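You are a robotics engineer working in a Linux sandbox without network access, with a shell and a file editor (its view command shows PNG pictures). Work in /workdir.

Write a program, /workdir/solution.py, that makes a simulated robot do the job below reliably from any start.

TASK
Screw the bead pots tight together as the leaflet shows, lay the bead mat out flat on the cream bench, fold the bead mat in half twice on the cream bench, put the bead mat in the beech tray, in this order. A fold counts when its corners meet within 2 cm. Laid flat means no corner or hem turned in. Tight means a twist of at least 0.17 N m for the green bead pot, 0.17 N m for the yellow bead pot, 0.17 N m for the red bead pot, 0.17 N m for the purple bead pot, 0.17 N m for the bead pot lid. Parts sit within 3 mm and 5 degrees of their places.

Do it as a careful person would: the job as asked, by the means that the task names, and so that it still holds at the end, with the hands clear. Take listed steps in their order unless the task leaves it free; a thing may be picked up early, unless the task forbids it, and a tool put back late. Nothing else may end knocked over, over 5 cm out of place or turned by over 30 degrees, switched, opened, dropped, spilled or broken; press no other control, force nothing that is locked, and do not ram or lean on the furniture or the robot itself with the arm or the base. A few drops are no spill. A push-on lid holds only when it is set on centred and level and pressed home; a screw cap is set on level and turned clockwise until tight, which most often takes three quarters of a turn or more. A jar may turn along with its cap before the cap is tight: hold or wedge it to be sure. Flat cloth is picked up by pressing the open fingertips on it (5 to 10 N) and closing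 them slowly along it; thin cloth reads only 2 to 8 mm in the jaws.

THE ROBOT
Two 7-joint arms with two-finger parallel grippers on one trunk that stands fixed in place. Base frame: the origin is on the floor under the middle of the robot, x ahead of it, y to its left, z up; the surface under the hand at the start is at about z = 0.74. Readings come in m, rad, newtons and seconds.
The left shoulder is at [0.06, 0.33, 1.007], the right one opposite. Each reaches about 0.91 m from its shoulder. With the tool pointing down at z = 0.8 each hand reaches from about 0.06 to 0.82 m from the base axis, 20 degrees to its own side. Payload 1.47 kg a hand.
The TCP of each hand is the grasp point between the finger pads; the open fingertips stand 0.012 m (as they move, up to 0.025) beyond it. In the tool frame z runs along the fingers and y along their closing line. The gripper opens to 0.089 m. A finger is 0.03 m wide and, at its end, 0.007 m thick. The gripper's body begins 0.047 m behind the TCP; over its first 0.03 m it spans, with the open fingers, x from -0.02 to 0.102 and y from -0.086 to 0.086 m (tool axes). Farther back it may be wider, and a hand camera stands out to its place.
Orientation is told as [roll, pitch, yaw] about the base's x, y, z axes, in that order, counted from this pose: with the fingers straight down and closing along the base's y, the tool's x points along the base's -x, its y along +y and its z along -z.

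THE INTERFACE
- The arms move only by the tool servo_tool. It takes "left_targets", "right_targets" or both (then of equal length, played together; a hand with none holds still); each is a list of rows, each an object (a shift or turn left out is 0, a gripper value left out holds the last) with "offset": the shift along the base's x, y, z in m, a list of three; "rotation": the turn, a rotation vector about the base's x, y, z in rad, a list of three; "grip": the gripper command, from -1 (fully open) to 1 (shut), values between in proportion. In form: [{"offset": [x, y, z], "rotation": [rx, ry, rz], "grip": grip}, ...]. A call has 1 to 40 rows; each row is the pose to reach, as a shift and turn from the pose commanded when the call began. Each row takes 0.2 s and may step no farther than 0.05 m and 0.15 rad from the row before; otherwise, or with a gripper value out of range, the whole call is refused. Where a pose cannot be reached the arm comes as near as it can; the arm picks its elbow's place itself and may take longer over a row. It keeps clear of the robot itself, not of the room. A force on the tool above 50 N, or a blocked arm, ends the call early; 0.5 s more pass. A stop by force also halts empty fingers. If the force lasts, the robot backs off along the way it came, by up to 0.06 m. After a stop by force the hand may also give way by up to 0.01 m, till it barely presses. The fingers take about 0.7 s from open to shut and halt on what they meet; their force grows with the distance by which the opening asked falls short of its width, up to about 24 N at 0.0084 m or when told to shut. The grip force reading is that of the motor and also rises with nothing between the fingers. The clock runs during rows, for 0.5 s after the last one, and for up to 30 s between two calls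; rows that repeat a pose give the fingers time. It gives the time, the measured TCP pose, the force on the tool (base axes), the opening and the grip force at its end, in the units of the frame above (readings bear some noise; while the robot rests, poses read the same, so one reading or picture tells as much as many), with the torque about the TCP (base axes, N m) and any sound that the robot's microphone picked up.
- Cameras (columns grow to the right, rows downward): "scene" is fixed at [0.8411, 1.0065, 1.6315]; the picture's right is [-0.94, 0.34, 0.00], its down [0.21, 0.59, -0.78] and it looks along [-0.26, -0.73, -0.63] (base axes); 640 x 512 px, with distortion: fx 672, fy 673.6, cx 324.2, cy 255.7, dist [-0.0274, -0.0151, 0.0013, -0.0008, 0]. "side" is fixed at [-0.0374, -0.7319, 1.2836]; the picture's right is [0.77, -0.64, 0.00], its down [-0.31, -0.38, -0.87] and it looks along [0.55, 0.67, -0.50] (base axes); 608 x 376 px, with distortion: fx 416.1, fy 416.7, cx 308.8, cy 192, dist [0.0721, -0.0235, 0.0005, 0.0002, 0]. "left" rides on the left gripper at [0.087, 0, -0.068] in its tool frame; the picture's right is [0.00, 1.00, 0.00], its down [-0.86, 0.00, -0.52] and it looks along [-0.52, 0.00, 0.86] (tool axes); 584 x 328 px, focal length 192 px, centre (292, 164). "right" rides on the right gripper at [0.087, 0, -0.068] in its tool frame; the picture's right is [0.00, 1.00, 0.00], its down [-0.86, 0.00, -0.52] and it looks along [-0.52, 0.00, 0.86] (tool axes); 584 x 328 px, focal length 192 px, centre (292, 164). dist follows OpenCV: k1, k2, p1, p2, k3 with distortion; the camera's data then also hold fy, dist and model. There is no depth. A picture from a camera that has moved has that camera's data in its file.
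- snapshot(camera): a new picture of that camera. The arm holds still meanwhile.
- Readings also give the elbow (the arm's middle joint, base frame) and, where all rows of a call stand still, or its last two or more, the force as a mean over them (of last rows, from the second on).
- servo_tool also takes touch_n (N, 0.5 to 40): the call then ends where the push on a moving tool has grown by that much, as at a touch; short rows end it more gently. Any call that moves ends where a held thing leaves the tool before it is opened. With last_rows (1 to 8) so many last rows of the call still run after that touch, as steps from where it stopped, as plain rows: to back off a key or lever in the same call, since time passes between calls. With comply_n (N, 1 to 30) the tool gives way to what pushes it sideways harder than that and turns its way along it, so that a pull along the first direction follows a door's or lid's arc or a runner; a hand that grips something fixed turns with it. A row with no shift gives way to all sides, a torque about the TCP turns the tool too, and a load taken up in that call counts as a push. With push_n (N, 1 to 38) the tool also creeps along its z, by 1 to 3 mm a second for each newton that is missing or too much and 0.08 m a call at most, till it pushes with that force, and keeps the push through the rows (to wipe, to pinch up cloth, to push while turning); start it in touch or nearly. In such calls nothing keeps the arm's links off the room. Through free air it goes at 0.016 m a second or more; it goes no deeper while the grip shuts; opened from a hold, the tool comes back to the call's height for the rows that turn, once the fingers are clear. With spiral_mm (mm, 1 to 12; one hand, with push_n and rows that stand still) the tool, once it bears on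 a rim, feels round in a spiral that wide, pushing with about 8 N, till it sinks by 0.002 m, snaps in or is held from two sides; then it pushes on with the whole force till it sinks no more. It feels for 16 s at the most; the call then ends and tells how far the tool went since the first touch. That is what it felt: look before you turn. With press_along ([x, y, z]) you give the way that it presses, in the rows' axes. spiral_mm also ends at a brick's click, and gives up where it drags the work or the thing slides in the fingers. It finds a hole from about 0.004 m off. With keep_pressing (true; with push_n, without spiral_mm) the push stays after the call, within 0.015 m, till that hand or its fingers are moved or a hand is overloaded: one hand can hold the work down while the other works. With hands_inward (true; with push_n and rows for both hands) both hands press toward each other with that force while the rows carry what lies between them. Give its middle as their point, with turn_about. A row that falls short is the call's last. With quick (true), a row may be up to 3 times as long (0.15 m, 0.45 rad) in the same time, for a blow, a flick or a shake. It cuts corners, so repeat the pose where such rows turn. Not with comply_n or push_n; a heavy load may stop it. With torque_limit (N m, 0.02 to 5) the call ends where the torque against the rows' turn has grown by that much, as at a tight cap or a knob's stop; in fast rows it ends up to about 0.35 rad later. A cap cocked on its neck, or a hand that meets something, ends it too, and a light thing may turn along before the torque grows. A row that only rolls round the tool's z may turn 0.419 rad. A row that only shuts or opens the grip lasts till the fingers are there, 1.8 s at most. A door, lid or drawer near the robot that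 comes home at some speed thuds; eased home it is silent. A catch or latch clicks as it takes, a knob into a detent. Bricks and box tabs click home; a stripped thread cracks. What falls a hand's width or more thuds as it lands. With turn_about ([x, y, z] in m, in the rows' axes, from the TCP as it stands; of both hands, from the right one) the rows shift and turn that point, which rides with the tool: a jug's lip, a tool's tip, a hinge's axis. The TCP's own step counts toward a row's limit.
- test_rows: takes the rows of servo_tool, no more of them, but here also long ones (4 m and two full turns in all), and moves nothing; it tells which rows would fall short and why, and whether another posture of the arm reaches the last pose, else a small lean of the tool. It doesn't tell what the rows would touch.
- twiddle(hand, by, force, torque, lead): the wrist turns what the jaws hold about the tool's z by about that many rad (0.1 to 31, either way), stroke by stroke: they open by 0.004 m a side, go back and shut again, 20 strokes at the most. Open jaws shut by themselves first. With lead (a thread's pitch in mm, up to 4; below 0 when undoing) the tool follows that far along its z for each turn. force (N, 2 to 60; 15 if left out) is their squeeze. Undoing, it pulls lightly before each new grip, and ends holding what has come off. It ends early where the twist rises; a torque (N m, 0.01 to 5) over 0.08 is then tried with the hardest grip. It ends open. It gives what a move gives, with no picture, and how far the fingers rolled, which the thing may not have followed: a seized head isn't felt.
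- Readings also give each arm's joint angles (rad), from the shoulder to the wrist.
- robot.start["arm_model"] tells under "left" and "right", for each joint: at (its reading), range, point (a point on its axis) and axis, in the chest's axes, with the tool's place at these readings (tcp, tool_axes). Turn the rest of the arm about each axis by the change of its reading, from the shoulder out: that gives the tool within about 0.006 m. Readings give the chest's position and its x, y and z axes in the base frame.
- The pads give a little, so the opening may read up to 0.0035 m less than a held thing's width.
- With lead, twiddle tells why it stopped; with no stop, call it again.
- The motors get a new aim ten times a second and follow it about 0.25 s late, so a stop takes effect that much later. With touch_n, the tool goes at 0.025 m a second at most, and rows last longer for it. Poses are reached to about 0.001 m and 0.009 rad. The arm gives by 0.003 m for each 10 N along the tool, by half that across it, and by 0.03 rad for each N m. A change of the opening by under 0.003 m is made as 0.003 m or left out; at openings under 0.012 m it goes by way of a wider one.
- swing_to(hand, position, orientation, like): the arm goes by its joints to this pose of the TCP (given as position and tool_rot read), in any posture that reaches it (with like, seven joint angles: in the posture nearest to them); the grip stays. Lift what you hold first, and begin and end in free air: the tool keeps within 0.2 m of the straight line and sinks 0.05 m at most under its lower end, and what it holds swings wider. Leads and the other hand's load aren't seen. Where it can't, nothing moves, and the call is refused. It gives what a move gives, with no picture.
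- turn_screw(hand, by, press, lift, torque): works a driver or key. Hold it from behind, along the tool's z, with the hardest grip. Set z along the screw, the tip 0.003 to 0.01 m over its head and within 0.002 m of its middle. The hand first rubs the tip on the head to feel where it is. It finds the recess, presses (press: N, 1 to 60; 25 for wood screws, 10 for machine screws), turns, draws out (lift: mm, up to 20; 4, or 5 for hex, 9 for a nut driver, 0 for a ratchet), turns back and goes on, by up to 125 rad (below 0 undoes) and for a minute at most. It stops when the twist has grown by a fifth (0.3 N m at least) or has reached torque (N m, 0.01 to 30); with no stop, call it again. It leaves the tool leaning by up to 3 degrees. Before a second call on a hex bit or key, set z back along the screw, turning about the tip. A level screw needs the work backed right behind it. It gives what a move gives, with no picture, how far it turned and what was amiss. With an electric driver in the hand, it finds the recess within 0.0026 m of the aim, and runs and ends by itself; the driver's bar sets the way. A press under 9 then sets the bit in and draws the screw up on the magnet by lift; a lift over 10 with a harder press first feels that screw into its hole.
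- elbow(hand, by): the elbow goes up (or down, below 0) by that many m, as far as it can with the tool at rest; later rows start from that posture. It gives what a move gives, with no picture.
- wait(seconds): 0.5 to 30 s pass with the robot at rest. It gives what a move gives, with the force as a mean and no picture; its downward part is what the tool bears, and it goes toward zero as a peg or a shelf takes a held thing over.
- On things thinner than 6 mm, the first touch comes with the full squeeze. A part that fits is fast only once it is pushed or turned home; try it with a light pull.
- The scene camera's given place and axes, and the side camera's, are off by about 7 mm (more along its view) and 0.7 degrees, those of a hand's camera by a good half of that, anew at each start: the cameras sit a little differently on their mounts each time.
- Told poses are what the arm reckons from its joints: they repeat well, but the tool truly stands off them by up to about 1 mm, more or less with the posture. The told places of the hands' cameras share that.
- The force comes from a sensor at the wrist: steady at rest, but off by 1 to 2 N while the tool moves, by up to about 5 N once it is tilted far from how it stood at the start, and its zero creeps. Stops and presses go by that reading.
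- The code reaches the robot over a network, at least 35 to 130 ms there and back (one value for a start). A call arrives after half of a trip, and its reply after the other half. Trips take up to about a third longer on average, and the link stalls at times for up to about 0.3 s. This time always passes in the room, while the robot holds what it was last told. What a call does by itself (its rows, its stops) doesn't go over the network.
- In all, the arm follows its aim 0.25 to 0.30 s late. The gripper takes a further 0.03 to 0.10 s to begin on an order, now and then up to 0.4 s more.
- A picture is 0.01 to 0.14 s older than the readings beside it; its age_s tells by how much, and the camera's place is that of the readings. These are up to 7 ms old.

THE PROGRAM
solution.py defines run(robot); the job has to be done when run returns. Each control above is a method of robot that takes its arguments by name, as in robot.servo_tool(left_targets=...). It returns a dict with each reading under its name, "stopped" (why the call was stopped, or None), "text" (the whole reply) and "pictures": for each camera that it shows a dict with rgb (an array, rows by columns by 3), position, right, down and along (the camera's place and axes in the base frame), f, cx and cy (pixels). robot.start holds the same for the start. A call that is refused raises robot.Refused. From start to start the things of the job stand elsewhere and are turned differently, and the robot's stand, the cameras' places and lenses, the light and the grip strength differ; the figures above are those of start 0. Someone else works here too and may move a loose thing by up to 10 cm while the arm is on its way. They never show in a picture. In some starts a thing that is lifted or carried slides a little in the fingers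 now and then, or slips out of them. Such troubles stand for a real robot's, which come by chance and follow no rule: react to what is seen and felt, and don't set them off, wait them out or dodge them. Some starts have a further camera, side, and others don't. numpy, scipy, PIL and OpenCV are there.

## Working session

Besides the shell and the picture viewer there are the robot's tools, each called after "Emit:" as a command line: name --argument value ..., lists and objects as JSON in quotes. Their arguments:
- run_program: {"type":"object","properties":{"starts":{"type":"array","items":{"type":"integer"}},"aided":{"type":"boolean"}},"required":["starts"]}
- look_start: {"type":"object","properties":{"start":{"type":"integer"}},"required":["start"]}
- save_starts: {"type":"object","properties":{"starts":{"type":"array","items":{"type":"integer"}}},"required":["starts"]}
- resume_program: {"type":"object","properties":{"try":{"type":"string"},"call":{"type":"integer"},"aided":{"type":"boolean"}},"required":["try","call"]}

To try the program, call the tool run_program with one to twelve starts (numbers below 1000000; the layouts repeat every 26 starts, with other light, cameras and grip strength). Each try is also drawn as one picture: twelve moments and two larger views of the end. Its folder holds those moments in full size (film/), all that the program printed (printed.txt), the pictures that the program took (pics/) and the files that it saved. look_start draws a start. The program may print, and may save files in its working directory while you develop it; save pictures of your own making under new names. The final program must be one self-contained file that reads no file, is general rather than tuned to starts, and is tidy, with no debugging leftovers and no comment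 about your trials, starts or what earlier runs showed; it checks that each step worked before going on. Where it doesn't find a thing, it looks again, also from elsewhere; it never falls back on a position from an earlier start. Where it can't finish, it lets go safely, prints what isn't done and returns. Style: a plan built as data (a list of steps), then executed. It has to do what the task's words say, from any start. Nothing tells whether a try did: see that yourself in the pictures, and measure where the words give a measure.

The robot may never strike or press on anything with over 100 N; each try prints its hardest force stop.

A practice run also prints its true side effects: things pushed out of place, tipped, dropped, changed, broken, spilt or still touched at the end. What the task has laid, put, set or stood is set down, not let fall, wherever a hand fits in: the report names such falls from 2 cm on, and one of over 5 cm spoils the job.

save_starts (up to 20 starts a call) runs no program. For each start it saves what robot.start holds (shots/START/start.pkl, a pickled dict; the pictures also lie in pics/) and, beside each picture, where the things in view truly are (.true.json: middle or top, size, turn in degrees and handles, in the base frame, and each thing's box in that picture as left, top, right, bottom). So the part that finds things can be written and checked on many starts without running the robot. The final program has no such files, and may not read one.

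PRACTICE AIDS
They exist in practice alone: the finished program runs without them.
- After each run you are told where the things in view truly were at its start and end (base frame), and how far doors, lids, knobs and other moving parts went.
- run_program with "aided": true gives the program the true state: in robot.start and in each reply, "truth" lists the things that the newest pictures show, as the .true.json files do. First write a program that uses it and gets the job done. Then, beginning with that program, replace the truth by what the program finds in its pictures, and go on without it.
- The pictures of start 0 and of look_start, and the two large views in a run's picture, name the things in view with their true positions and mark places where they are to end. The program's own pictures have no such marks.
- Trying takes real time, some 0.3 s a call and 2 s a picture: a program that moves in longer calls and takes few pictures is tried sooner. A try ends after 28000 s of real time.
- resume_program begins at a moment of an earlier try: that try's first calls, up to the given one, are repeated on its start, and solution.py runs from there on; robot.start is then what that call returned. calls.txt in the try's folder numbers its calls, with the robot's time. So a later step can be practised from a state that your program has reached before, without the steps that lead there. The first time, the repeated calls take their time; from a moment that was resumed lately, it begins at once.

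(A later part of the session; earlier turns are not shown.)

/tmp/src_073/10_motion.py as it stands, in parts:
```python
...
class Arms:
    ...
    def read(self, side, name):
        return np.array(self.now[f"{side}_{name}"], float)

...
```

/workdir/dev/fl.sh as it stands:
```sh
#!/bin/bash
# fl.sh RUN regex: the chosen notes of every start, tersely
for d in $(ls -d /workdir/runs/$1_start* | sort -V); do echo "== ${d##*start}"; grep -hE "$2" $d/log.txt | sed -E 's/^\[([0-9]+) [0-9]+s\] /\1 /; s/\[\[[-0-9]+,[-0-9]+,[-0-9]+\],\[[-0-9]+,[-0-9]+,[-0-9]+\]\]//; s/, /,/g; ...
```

```bash
cd /workdir; sed -n '/^def fold_lengthwise/,$p' /tmp/src_067/80_mat.py | grep -v "# dev" | cut -c1-170 | head -120; dev/fl.sh 067 "\] (folded\?|SETBACK|scoop|taken)" 130 | head -70
```

```text
def fold_lengthwise(worker):
    """Lifts the mat by its middle line, so that the halves hang together, and lays it with one end on the tray's rim."""
    see_tray(worker)
    near_left, near_right, far_right, far_left = see_mat(worker).corners
    ends = {"left": (near_left + far_left) / 2, "right": (near_right + far_right) / 2}
    along = unit(ends["left"] - ends["right"])
    pinch(worker, {side: Pinch(end - 0.02 * OUTWARD[side] * along + 0.0015 * square_to(along), square_to(along))
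                   for side, end in ends.items()})
    misses = [lopsided(worker, side) for side in SIDES]
    if max(map(abs, misses)) > 0.012:
        raise Setback("the bead mat was not taken by its middle")
    lay_strip(worker)
    check_fold(see_mat(worker), (MAT_LONG + 0.005, MAT_SHORT / 2 + 0.005))


def lay_strip(worker):
    """Lowers the doubled mat beside the bench and draws it over the edge to its place."""
    scene = worker.scene
    end, along = strip_place(scene)
    way, angle = -square_to(along), heading(along)
    start = end - way * (end[0] - scene.bench.low[0] + 0.045) / way[0]
    middle, first_angle, _ = hands_line(worker.arms)
    swing(worker, [(*middle, first_angle, 0.18), (*start, math.pi / 2, 0.19), (*start, math.pi / 2, 0.1)], settle=1)
    swing(worker, [(*(start + 0.1 * way), angle, DRAG_HEIGHT + 0.012), (*end, angle, DRAG_HEIGHT)],
          step=0.022, settle=1, right_higher=TRAY_HEIGHT + 0.003)
    slip_off(worker, way, 0.02)
    scene.mat_at, worker.trailing = end - 0.05 * way, unit(ALONG_Y - ALONG_X)


def scoop_pose(side, tip, height, way, width, tilt=SCOOP_TILT):
    """A hand with its fingers slanting down along a way and its lower fingertip at a place.

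    A tilt below zero turns the hand over, so that the fingers slant the other way.
    """
    pose = Pose(np.zeros(3), wrap(heading(way) - math.pi / 2) + OUTWARD[side] * math.pi, width=width, roll=-tilt)
    _, across, along = pose.axes.T
    return replace(pose, at=above(tip, height) - tip_length(width) * along + width / 2 * across * np.sign(across[2]))


def scoop(worker, side, tip, way, depth, heights):
    """Pushes the lower fingertip so deep under an edge of the mat, and shuts the jaws while it rises."""
    arms, width = worker.arms, 0.05
    start = scoop_pose(side, tip - (depth + 0.015) * way, heights[0], way, width)
    worker.rest(other_side(side))
    bring_hands(worker, {side: start.raised(0.08)})
    if arms.go(side, start, step=0.02, settle=1) or arms.go(side, start.over(start.at[:2] + (depth + 0.015) * way), step=0.008, settle=1):
        raise Setback("a hand cannot get at the edge of the bead mat")
    arms.go(side, *(scoop_pose(side, tip, height, way, opening)
                    for height, opening in np.linspace((heights[0], width), (heights[1], 0.0), 5)[1:]), settle=3)
    worker.pinches[side] = Pinch(tip, way)
    if not pinching(worker, side):
        raise Setback("the edge of the bead mat could not be taken")


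def drawn_off(pose):
    """Where a slanting hand stands once it has left the edge that it held."""
    return pose.over(pose.at[:2] - 0.032 * unit(pose.axes[:2, 2]), pose.height + 0.037)


def slanted(side, tip, height, way, tilt):
    """A shut hand that slants as much as its reach allows, up to a tilt."""
    poses = [scoop_pose(side, tip, height, way, 0.0, less) for less in np.linspace(tilt, math.copysign(0.15, tilt), 14)]
    return next((pose for pose in poses if reaches(side, pose, drawn_off(pose))), poses[-1])


def draw_off(worker, side, width):
    """Opens a slanting hand a little and draws it off the mat."""
    arms = worker.arms
    pose = arms.pose(side)
    back = drawn_off(pose)
    arms.go(side, pose.raised(0.003, width=width / 2), pose.raised(0.005, width=width), settle=1)
    arms.go(side, back, back.raised(0.05, roll=pose.roll * 0.6), leaned(side, back.raised(0.1, roll=0.0)), step=0.02)
    worker.pinches.clear()


def fold_across(worker):
    """Takes both layers of the end that lies on the tray's rim and turns them over, like a page, on to the other end."""
    scene = worker.scene
    strip = see_mat(worker)
    near_left, near_right, _, far_left = strip.corners
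    rim, out = left_rim(scene.tray)
    along = toward(strip.box.yaw)
    raised = Shape(look_down(worker, {"right": near_right + 0.05 * ALONG_X}, 0.16), Grid.around(rim, 0.16, 0.002), 0.024).rim
    near_right, far_right = (raised[np.argmax(raised @ (sign * square_to(along) - along))] for sign in (1, -1))
    edge = near_right + FROM_HEM * unit(far_right - near_right)
    depth = ((rim - edge) @ out - F2["from_rim"]) / (along @ out)
    if not -0.005 < depth < 0.04:
        raise Setback("the end of the bead mat does not lie on the tray's rim")
    tip, goal = edge + depth * along, near_left + FROM_HEM * unit(far_left - near_left)
    goal = goal - (MAT_LONG - dist(tip, goal) + F2["extra"]) * along
    side = "right" if reaches("right", slanted("right", goal, 0.02, along, -0.8)) else "left"
    last = slanted(side, goal, 0.02, along, -0.8).roll
    scoop(worker, side, tip, along, depth, (0.0135, 0.03))
    turn = [scoop_pose(side, tip + (goal - tip) * (1 - math.cos(math.pi * share)) / 2,
                       0.03 - 0.011 * share + 0.115 * math.sin(math.pi * share), along, 0.0,
                       SCOOP_TILT - (SCOOP_TILT + last) * share) for share in np.linspace(0.1, 1, 10)]
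    move_mat(worker, {side: [worker.arms.pose(side).raised(0.012), *turn]}, step=0.02, settle=1, upright=False)
    draw_off(worker, side, 0.016)
    scene.mat_at = goal - 0.06 * along
    check_fold(see_mat(worker), (MAT_LONG / 2, MAT_SHORT / 2))


def put_in_tray(worker):
    """Takes the packet by its fold and draws it over the tray's rim, so that its layers trail together."""
    tray = see_tray(worker)
    packet, depth = see_mat(worker).box, 0.015
    along, (_, out) = toward(packet.yaw), left_rim(tray)
    tip = packet.place((depth - packet.size[0] / 2, 0.0))
    scoop(worker, "right", tip, along, depth, (0.0075, 0.0135))
    end = tray.centre - (MAT_LONG / 4 - depth + 0.002) * out + square_to(out) * np.clip(tray.centre[0] - 0.52, 0, 0.03)
    stations = ((tip - 0.04 * along, 0.075, along, SCOOP_TILT), (end + 0.19 * out, 0.075, out, SCOOP_TILT),
                (end + 0.09 * out, 0.075, out, SCOOP_TILT), (end + 0.02 * out, 0.045, out, 0.9), (end, 0.024, out, 0.8))
    move_mat(worker, {"right": [slanted("right", *station) for station in stations]},
             step=0.018, settle=1, upright=False)
    draw_off(worker, "right", 0.02)
    worker.scene.mat_at = tray.centre
    shape = see_mat(worker, TRAY_FLOOR + 0.004)
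    check_fold(shape, (MAT_LONG / 2, MAT_SHORT / 2))
    if tray.outside(shape.rim).max() > 0:
        raise Setback("the bead mat hangs over the tray's rim")
== 0
436 folded? [-5.2 5.2] 0.506 6 L[-4,7,6]R[-9,9,22] GAP 25
451 scooped right 0.0028 [0.1 1.5 2.6] open 0.49 top 40 d01,23,03,12,02,13 [336,323,10,27,330,329] [[435,99,7],[451,-235,38],[459,
461 folded? [2.6 7.2] 0.258 6 Q[[-3,7,4],[-6,2,4],[0,2,22]] GAP 22
486 scooped right 0.006 [ 0. 0.2 -0.4] open 0.26 top 23 d01,23,03,12,02,13 [5,22,9,19,19,8] [[435,97,5],[432,93,5],[438,92,23],[43
494 folded? [2.4 4.5] 0.257 6 Q[[-1,4,4],[-4,-3,4],[-4,-6,18]] GAP 19
752 folded? [-5.8 5.2] 0.511 7 L[-3,1,2]R[-4,5,3] GAP 7
767 scooped right 0.002 [0.4 1.1 2.5] open 0.49 top 38 d01,23,03,12,02,13 [331,330,4,4,332,329] [[456,-235,31],[438,94,1],[435,95,
777 folded? [39. 60.1] 0.335 56 Q[[-3,1,1],[-2,-16,15],[-59,-113,0]] GAP 127
777 SETBACK gross
== 2
449 folded? [-1.1 6.1] 0.52 7 L[-3,-8,6]R[-5,-7,7] GAP 11
464 scooped right 0.0132 [-0.3 -0.3 0.6] open 0.5 top 40 d01,23,03,12,02,13 [338,335,17,10,347,327] [[508,-276,39],[486,60,7],[489
474 folded? [47.2 51.9] 0.319 58 Q[[-1,-8,6],[1,2,13],[-50,-132,0]] GAP 144
474 SETBACK gross
708 SETBACK the bead mat was not taken by its middle
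== 3
== 7
449 folded? [15.3 10.1] 0.535 7 L[0,-8,12]R[-12,2,3] GAP 14
461 scooped right 0.0025 [ 0.3 -0.1 -0.4] open 0.5 top 41 d01,23,03,12,02,13 [341,333,14,27,342,332] [[357,-92,1],[367,-431,36],[3
471 folded? [7.4 5.9] 0.267 4 Q[[-4,-5,3],[-2,25,4],[11,18,4]] GAP 30
499 scooped right 0 [ 0.7 0. -0.6] open 0.27 top 22 d01,23,03,12,02,13 [21,30,7,14,25,27] [[359,-82,1],[370,-64,5],[358,-57,5],[35
499 SETBACK the edge of the bead mat could not be taken
== 9
484 folded? [7.8 7.5] 0.53 16 L[9,5,5]R[-3,4,8] GAP 11
496 scooped right 0.0029 [ 0.5 -2.4 2.7] open 0.5 top 44 d01,23,03,12,02,13 [350,350,11,9,355,345] [[384,-125,6],[354,-472,41],[36
506 folded? [6.1 6.5] 0.264 10 Q[[9,5,3],[15,25,0],[17,22,2]] GAP 29
533 scooped right 0.0026 [ 0.3 -3.7 0.8] open 0.27 top 20 d01,23,03,12,02,13 [20,25,10,5,17,27] [[381,-123,4],[386,-104,1],[388,-1
540 folded? [6.3 4.1] 0.26 5 Q[[6,2,2],[7,6,4],[8,3,5]] GAP 10
== 10
618 folded? [-1.2 1. ] 0.511 4 L[-2,-1,1]R[-6,6,11] GAP 14
633 scooped right 0.0028 [-1.5 1. 2.1] open 0.5 top 43 d01,23,03,12,02,13 [341,333,11,2,340,334] [[501,-356,34],[478,-17,6],[476,-
643 folded? [2.4 6.1] 0.259 5 Q[[-1,-3,0],[4,8,-1],[10,11,8]] GAP 20
664 SETBACK a hand cannot get at the edge of the bead mat
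== 12
494 SETBACK the bead mat was not taken by its middle
621 SETBACK the bead mat was not taken by its middle
== 13
697 folded? [15.2 10.2] 0.549 7 L[-2,-9,11]R[-8,-9,12] GAP 17
710 scooped right 0.0027 [0. 1.6 3.5] open 0.49 top 41 d01,23,03,12,02,13 [346,337,14,17,347,336] [[532,-73,1],[534,-418,26],[521,
720 folded? [2.3 6.2] 0.261 5 Q[[-2,-5,10],[1,15,5],[15,5,23]] GAP 28
746 scooped right 0.0037 [0.1 1.2 0.9] open 0.27 top 25 d01,23,03,12,02,13 [29,21,14,25,14,22] [[530,-65,1],[546,-65,25],[533,-53,
753 folded? [9.2 5.1] 0.267 6 Q[[1,-2,10],[6,9,9],[17,-4,25]] GAP 30
== 15
660 folded? [-14. 2.2] 0.476 14 L[-5,0,0]R[-10,-2,19] GAP 22
688 scooped right 0.0029 [ 1.3 -0.4 -0.8] open 0.5 top 39 d01,23,03,12,02,13 [340,344,13,5,342,342] [[528,-432,32],[614,-104,4],[6
714 folded? [0.5 7.8] 0.244 15 Q[[-6,0,0],[1,1,12],[7,-9,25]] GAP 30
756 scooped right 0 [ 1.2 -0.3 -0.9] open 0.27 top 25 d01,23,03,12,02,13 [13,27,17,5,12,28] [[622,-92,13],[616,-93,1],[621,-93,1],
756 SETBACK the edge of the bead mat could not be taken
== 18
574 folded? [15.7 4.3] 0.52 18 L[-2,-6,5]R[7,19,26] GAP 33
589 scooped left 0.0019 [0.1 0.4 2.6] open 0.49 top 46 d01,23,03,12,02,13 [301,333,8,42,327,308] [[460,458,6],[425,161,44],[417,13
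597 folded? [ 7.4 15.9] 0.275 8 Q[[-1,-6,5],[46,-139,2],[-8,-8,27]] GAP 146
597 SETBACK gross
== 19
492 folded? [2.8 4.4] 0.517 6 L[-2,5,2]R[-9,5,15] GAP 18
508 scooped right 0.0032 [-0.8 0.4 2.8] open 0.5 top 53 d01,23,03,12,02,13 [340,311,6,32,316,336] [[419,34,7],[385,-303,40],[395,-
518 folded? [3.2 6.4] 0.261 4 Q[[-2,3,1],[0,13,0],[6,0,24]] GAP 28
545 scooped right 0.0035 [-0.1 0.7 0.4] open 0.26 top 26 d01,23,03,12,02,13 [9,25,4,28,25,13] [[419,39,3],[420,48,2],[427,35,26],[
553 folded? [4.8 3. ] 0.258 4 Q[[0,2,2],[0,4,4],[3,-7,23]] GAP 24
775 folded? [2.2 4.9] 0.516 6 L[0,1,2]R[-13,-1,17] GAP 21
791 scooped right 0.0029 [0.1 0.5 0.2] open 0.5 top 39 d01,23,03,12,02,13 [341,342,2,14,343,340] [[425,38,4],[384,-299,36],[394,-3
== 21
239 folded? [5.6 8.6] 0.479 32 L[-2,3,2]R[-2,-5,16] GAP 17
251 scooped right 0.0137 [0.1 0.5 0.1] open 0.45 top 36 d01,23,03,12,02,13 [343,332,5,16,336,339] [[402,-151,9],[413,-493,33],[414
260 folded? [36.1 27.7] 0.277 27 Q[[-1,3,3],[16,5,6],[-3,-137,2]] GAP 143
260 SETBACK gross
```

```bash
cd /workdir; cat dev/vv.py | head -40; rm -f view/s.png; cd dev; python3 vv.py 075_start2:bench/0 075_start3:bench/0 075_start6:bench/0 075_start7:bench/0 075_start12:bench/0 075_start13:bench/0 2>&1 | tail -3
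```

```text
# vv.py run:tag:idx ... crops of close views around the corner stack, truth marked
import sys, glob, pickle, cv2, numpy as np
sys.path.insert(0,'/workdir'); import solution as S
def views_of(f):
    d=pickle.load(open(f,'rb')); out=[]
    for rgb,origin,frame,focal,centre,lens,mount,ch in d['views']:
        cam=S.Camera.__new__(S.Camera); cam.focal,cam.centre,cam.lens,cam.mount,cam.bench_chroma=focal,centre,lens,mount,ch
        v=S.View.__new__(S.View); v.camera,v.rgb,v.origin,v.frame=cam,rgb.astype(np.float32),origin,frame; out.append(v)
    return d,out
if __name__=='__main__':
  rows=[]
  for a in sys.argv[1:]:
    run,tags=a.split(':'); row=[]
    for tag in tags.split(','):
        tag,i=tag.split('/')
        d,vs=views_of(sorted(glob.glob(f'/workdir/runs/{run}/v*_{tag}.pkl'))[0]); v=vs[int(i)]
        px=v.pixels(d['corners']+(0,0,.74)); im=cv2.resize((255*(v.rgb/255)**.7).astype(np.uint8),None,fx=1.6,fy=1.6,interpolation=cv2.INTER_CUBIC)
        for p,c in zip(px,[(255,0,0),(0,255,0),(255,255,0),(255,255,255)]): cv2.circle(im,tuple(int(q) for q in (p+.5)*1.6),2,c,-1)
        im=np.ascontiguousarray(im[0:330,200:760][::-1,::-1]); cv2.putText(im,run[9:]+tag,(2,14),0,.5,(0,0,0),1); row.append(im)
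    rows.append(np.hstack(row))
  cv2.imwrite('/workdir/view/s.png',np.vstack(rows)[...,::-1])
```

View /workdir/view/s.png

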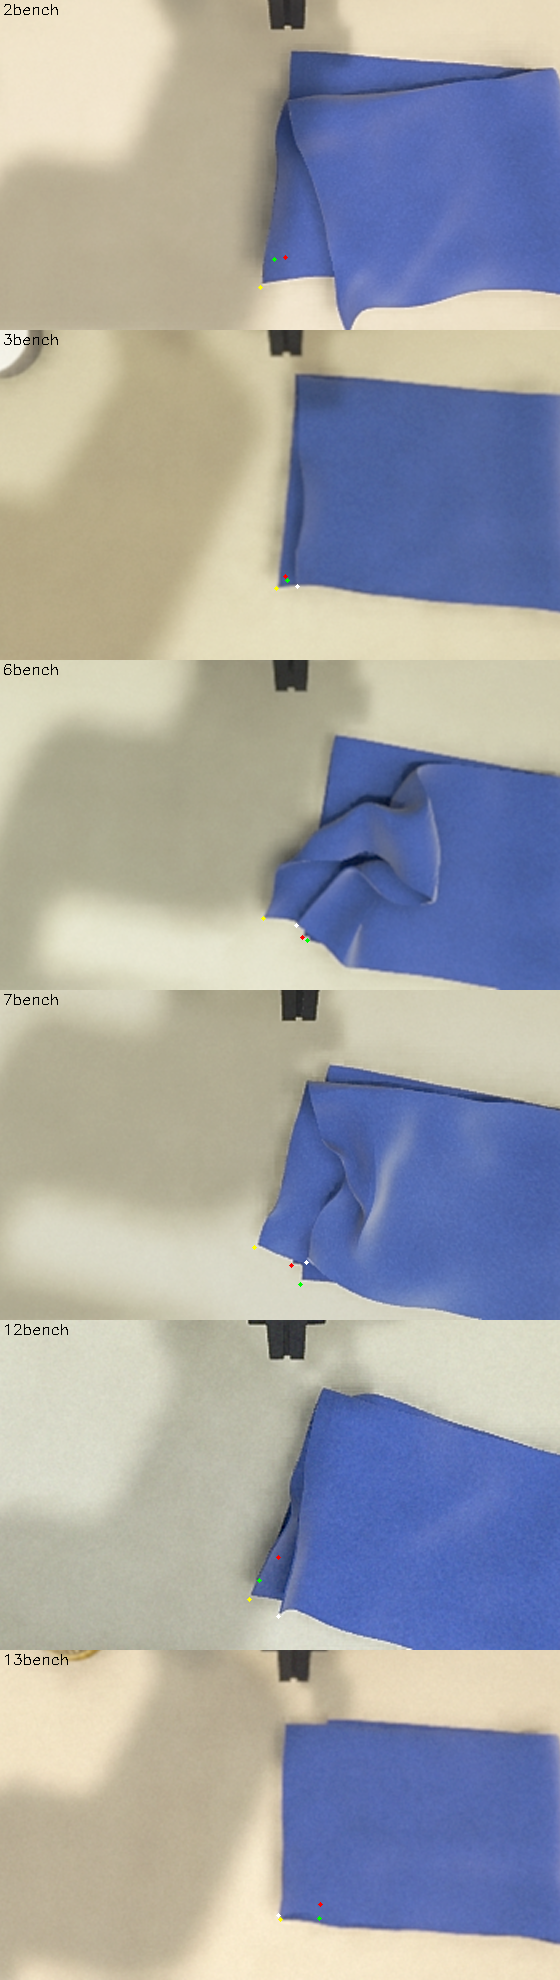

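```bash
cd /workdir; grep -n "F2 =\|SCOOP_TILT =\|SCOOP_TILT,.*=\|def strip_place" -A0 /tmp/src_067/80_mat.py; sed -n '/^def strip_place/,/^def check/p' /tmp/src_067/80_mat.py | head -12; grep -n "F2" dev/x/*.py | head -5; python3 - <<'E'
import re,glob,json,numpy as np,math
for s in (0,2,7,9,10,13,15,18,19,21):
    L=open(f'/workdir/runs/067_start{s}/log.txt').read().splitlines()
    for i,l in enumerate(L):
        if '] tray ' in l:
            m=re.findall(r'-?\d+\.?\d*',l.split('tray')[1]); c=np.array(m[:2],float); yaw=float(m[2])
        if 'folded?' in l and ' L[' in l:
            prev=[x for x in L[:i] if '] mat area' in x][-1]
            P=np.array(json.loads(prev[prev.index('[['):]),float)
            out=np.array([-math.sin(yaw),math.cos(yaw)]); rim=c*1000+out*115
            R=P[np.argsort(P[:,1])[:2]]; R=R[np.argsort(R[:,2])]
            nxt=[x for x in L[i+1:] if 'folded?' in x][:1]
            print(s,'beyond rim',((rim-R[:,:2])@out).round(),'z',R[:,2],nxt[0].split('GAP')[1] if nxt else '')
E
ls runs/067_start2/m4[4-6]*.png runs/067_start21/m2[3-5]*.png runs/067_start0/m7[5-6]*.png
```

```text
235:OVERHANG, FROM_HEM, SCOOP_TILT = 0.032, 0.048, 0.98
--
257:def strip_place(scene):
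--
416:F2 = dict(from_rim=0.011, extra=0.0)
def strip_place(scene):
    """Where the middle of the first fold is to lie, and the way along it from the tray."""
    rim, out = left_rim(scene.tray)
    along = unit(out + ALONG_Y)
    slide = np.clip(scene.bench.low[0] + 0.17 - (rim + 0.14 * along)[0], -0.05, 0.05)
    middle = rim - slide * square_to(out) + (MAT_LONG / 2 - OVERHANG) * along
    return middle - (MAT_SHORT / 4 - 0.01) * square_to(along), along


def check_fold(shape, size):
dev/x/b4.py:8:        F2["comply"] = dict(comply_n=2) if k % 2 else {}; note("VARIANT", F2); k += 1
0 beyond rim [31. 22.] z [ 9. 31.]  22
0 beyond rim [31. 26.] z [18. 21.]  127
2 beyond rim [27. 33.] z [18. 25.]  144
7 beyond rim [31. 30.] z [18. 21.]  30
9 beyond rim [37. 34.] z [22. 30.]  29
10 beyond rim [26. 19.] z [27. 38.]  20
13 beyond rim [23. 33.] z [11. 23.]  28
15 beyond rim [31. 36.] z [ 9. 28.]  30
18 beyond rim [32. 11.] z [ 6. 32.]  146
19 beyond rim [33. 31.] z [ 6. 21.]  28
19 beyond rim [29. 33.] z [ 6. 23.] 
21 beyond rim [27. 32.] z [ 8. 24.]  143
runs/067_start0/m752.png
runs/067_start0/m757.png
runs/067_start0/m765.png
runs/067_start2/m449.png
runs/067_start2/m454.png
runs/067_start2/m462.png
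runs/067_start21/m239.png
runs/067_start21/m242.png
runs/067_start21/m249.png
```

```bash
cd /workdir; rm -f view/s.png; for s in 0 7 9 15 13; do ls runs/067_start$s/m*.png | sed 's/.*\/m//; s/.png//' | tr '\n' ' ' | awk '{for(i=1;i<=NF;i++) if ($i>470) printf "%s ", $i; print ""}'; done; grep -hE "scooped|  !|closeup" runs/067_start{7,10,15}/log.txt | tail -12 | cut -c1-150; cat dev/mo.py | head -20
```

```text
479 484 494 506 523 536 558 562 598 624 634 659 681 691 714 725 733 752 757 765 777 782 797 
471 491 497 508 522 544 569 593 620 650 660 682 697 715 718 743 768 778 
484 487 494 506 525 531 540 552 568 581 603 608 634 644 665 675 700 724 735 746 754 
489 493 523 552 562 567 572 575 578 609 620 628 646 649 652 657 660 663 666 669 674 677 686 698 703 706 711 714 732 737 740 745 748 754 765 770 773 778 781 794 
492 514 524 537 562 565 605 608 634 660 671 679 697 701 708 720 738 744 753 
[631 1077s] closeup open 0.5 top 40 d01,23,03,12,02,13 [340, 331, 15, 2, 339, 332] [[501,-355,29],[478,-17,6],[476,-18,7],[494,-347,39]]
[633 1079s] scooped right 0.0028 [-1.5  1.   2.1] open 0.5 top 43 d01,23,03,12,02,13 [341, 333, 11, 2, 340, 334] [[501,-356,34],[478,-17,6],[476,-18,7
[664 1134s]   ! servo_tool stopped in row 5 (right hand): the force on the tool passed its limit at 66 N (the readings are from after the stop); the c
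[27 39s]   ! elbow None ['left hand out of reach, approached as far as the arm can: row 1']
[36 56s]   ! servo_tool stopped in row 15 (right hand): the held thing left the tool; the commanded pose is now the measured one []
[458 713s]   ! servo_tool None ['left hand out of reach, approached as far as the arm can: row 18 (row 18: the arm is stretched; short by 0.005 m and 
[459 714s]   ! servo_tool None ['left hand out of reach, approached as far as the arm can: row 1 (row 1: the arm is stretched; short by 0.004 m and 0.
[642 1047s]   ! servo_tool None ['left hand out of reach, approached as far as the arm can: row 6 (row 6: the arm is stretched; short by 0.005 m and 0
[686 1115s] closeup open 0.5 top 37 d01,23,03,12,02,13 [341, 338, 25, 5, 342, 337] [[528,-432,36],[614,-104,4],[619,-104,4],[539,-432,13]]
[688 1117s] scooped right 0.0029 [ 1.3 -0.4 -0.8] open 0.5 top 39 d01,23,03,12,02,13 [340, 344, 13, 5, 342, 342] [[528,-432,32],[614,-104,4],[619,-104
[754 1214s] closeup open 0.26 top 25 d01,23,03,12,02,13 [14, 27, 16, 5, 12, 29] [[621,-98,13],[614,-98,1],[619,-99,1],[627,-107,25]]
[756 1217s] scooped right 0.0 [ 1.2 -0.3 -0.9] open 0.27 top 25 d01,23,03,12,02,13 [13, 27, 17, 5, 12, 28] [[622,-92,13],[616,-93,1],[621,-93,1],[628,
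import cv2, numpy as np, sys
# mo.py RUN scale start:n,n,n ...
run, scale = sys.argv[1], float(sys.argv[2]); out=[]
for a in sys.argv[3:]:
    s, ns = a.split(':')
    out.append(np.hstack([cv2.putText(cv2.resize(cv2.imread(f'/workdir/runs/{run}_start{s}/m{int(n):03d}.png'),(int(400*scale),int(300*scale)),interpolation=cv2.INTER_AREA),f'{s}:{n}',(2,12),0,.4,(0,0,0),1) for n in ns.split(',')]))
w=max(o.shape[1] for o in out)
cv2.imwrite('/workdir/view/s.png', np.vstack([np.pad(o,((0,0),(0,w-o.shape[1]),(0,0))) for o in out]))
```

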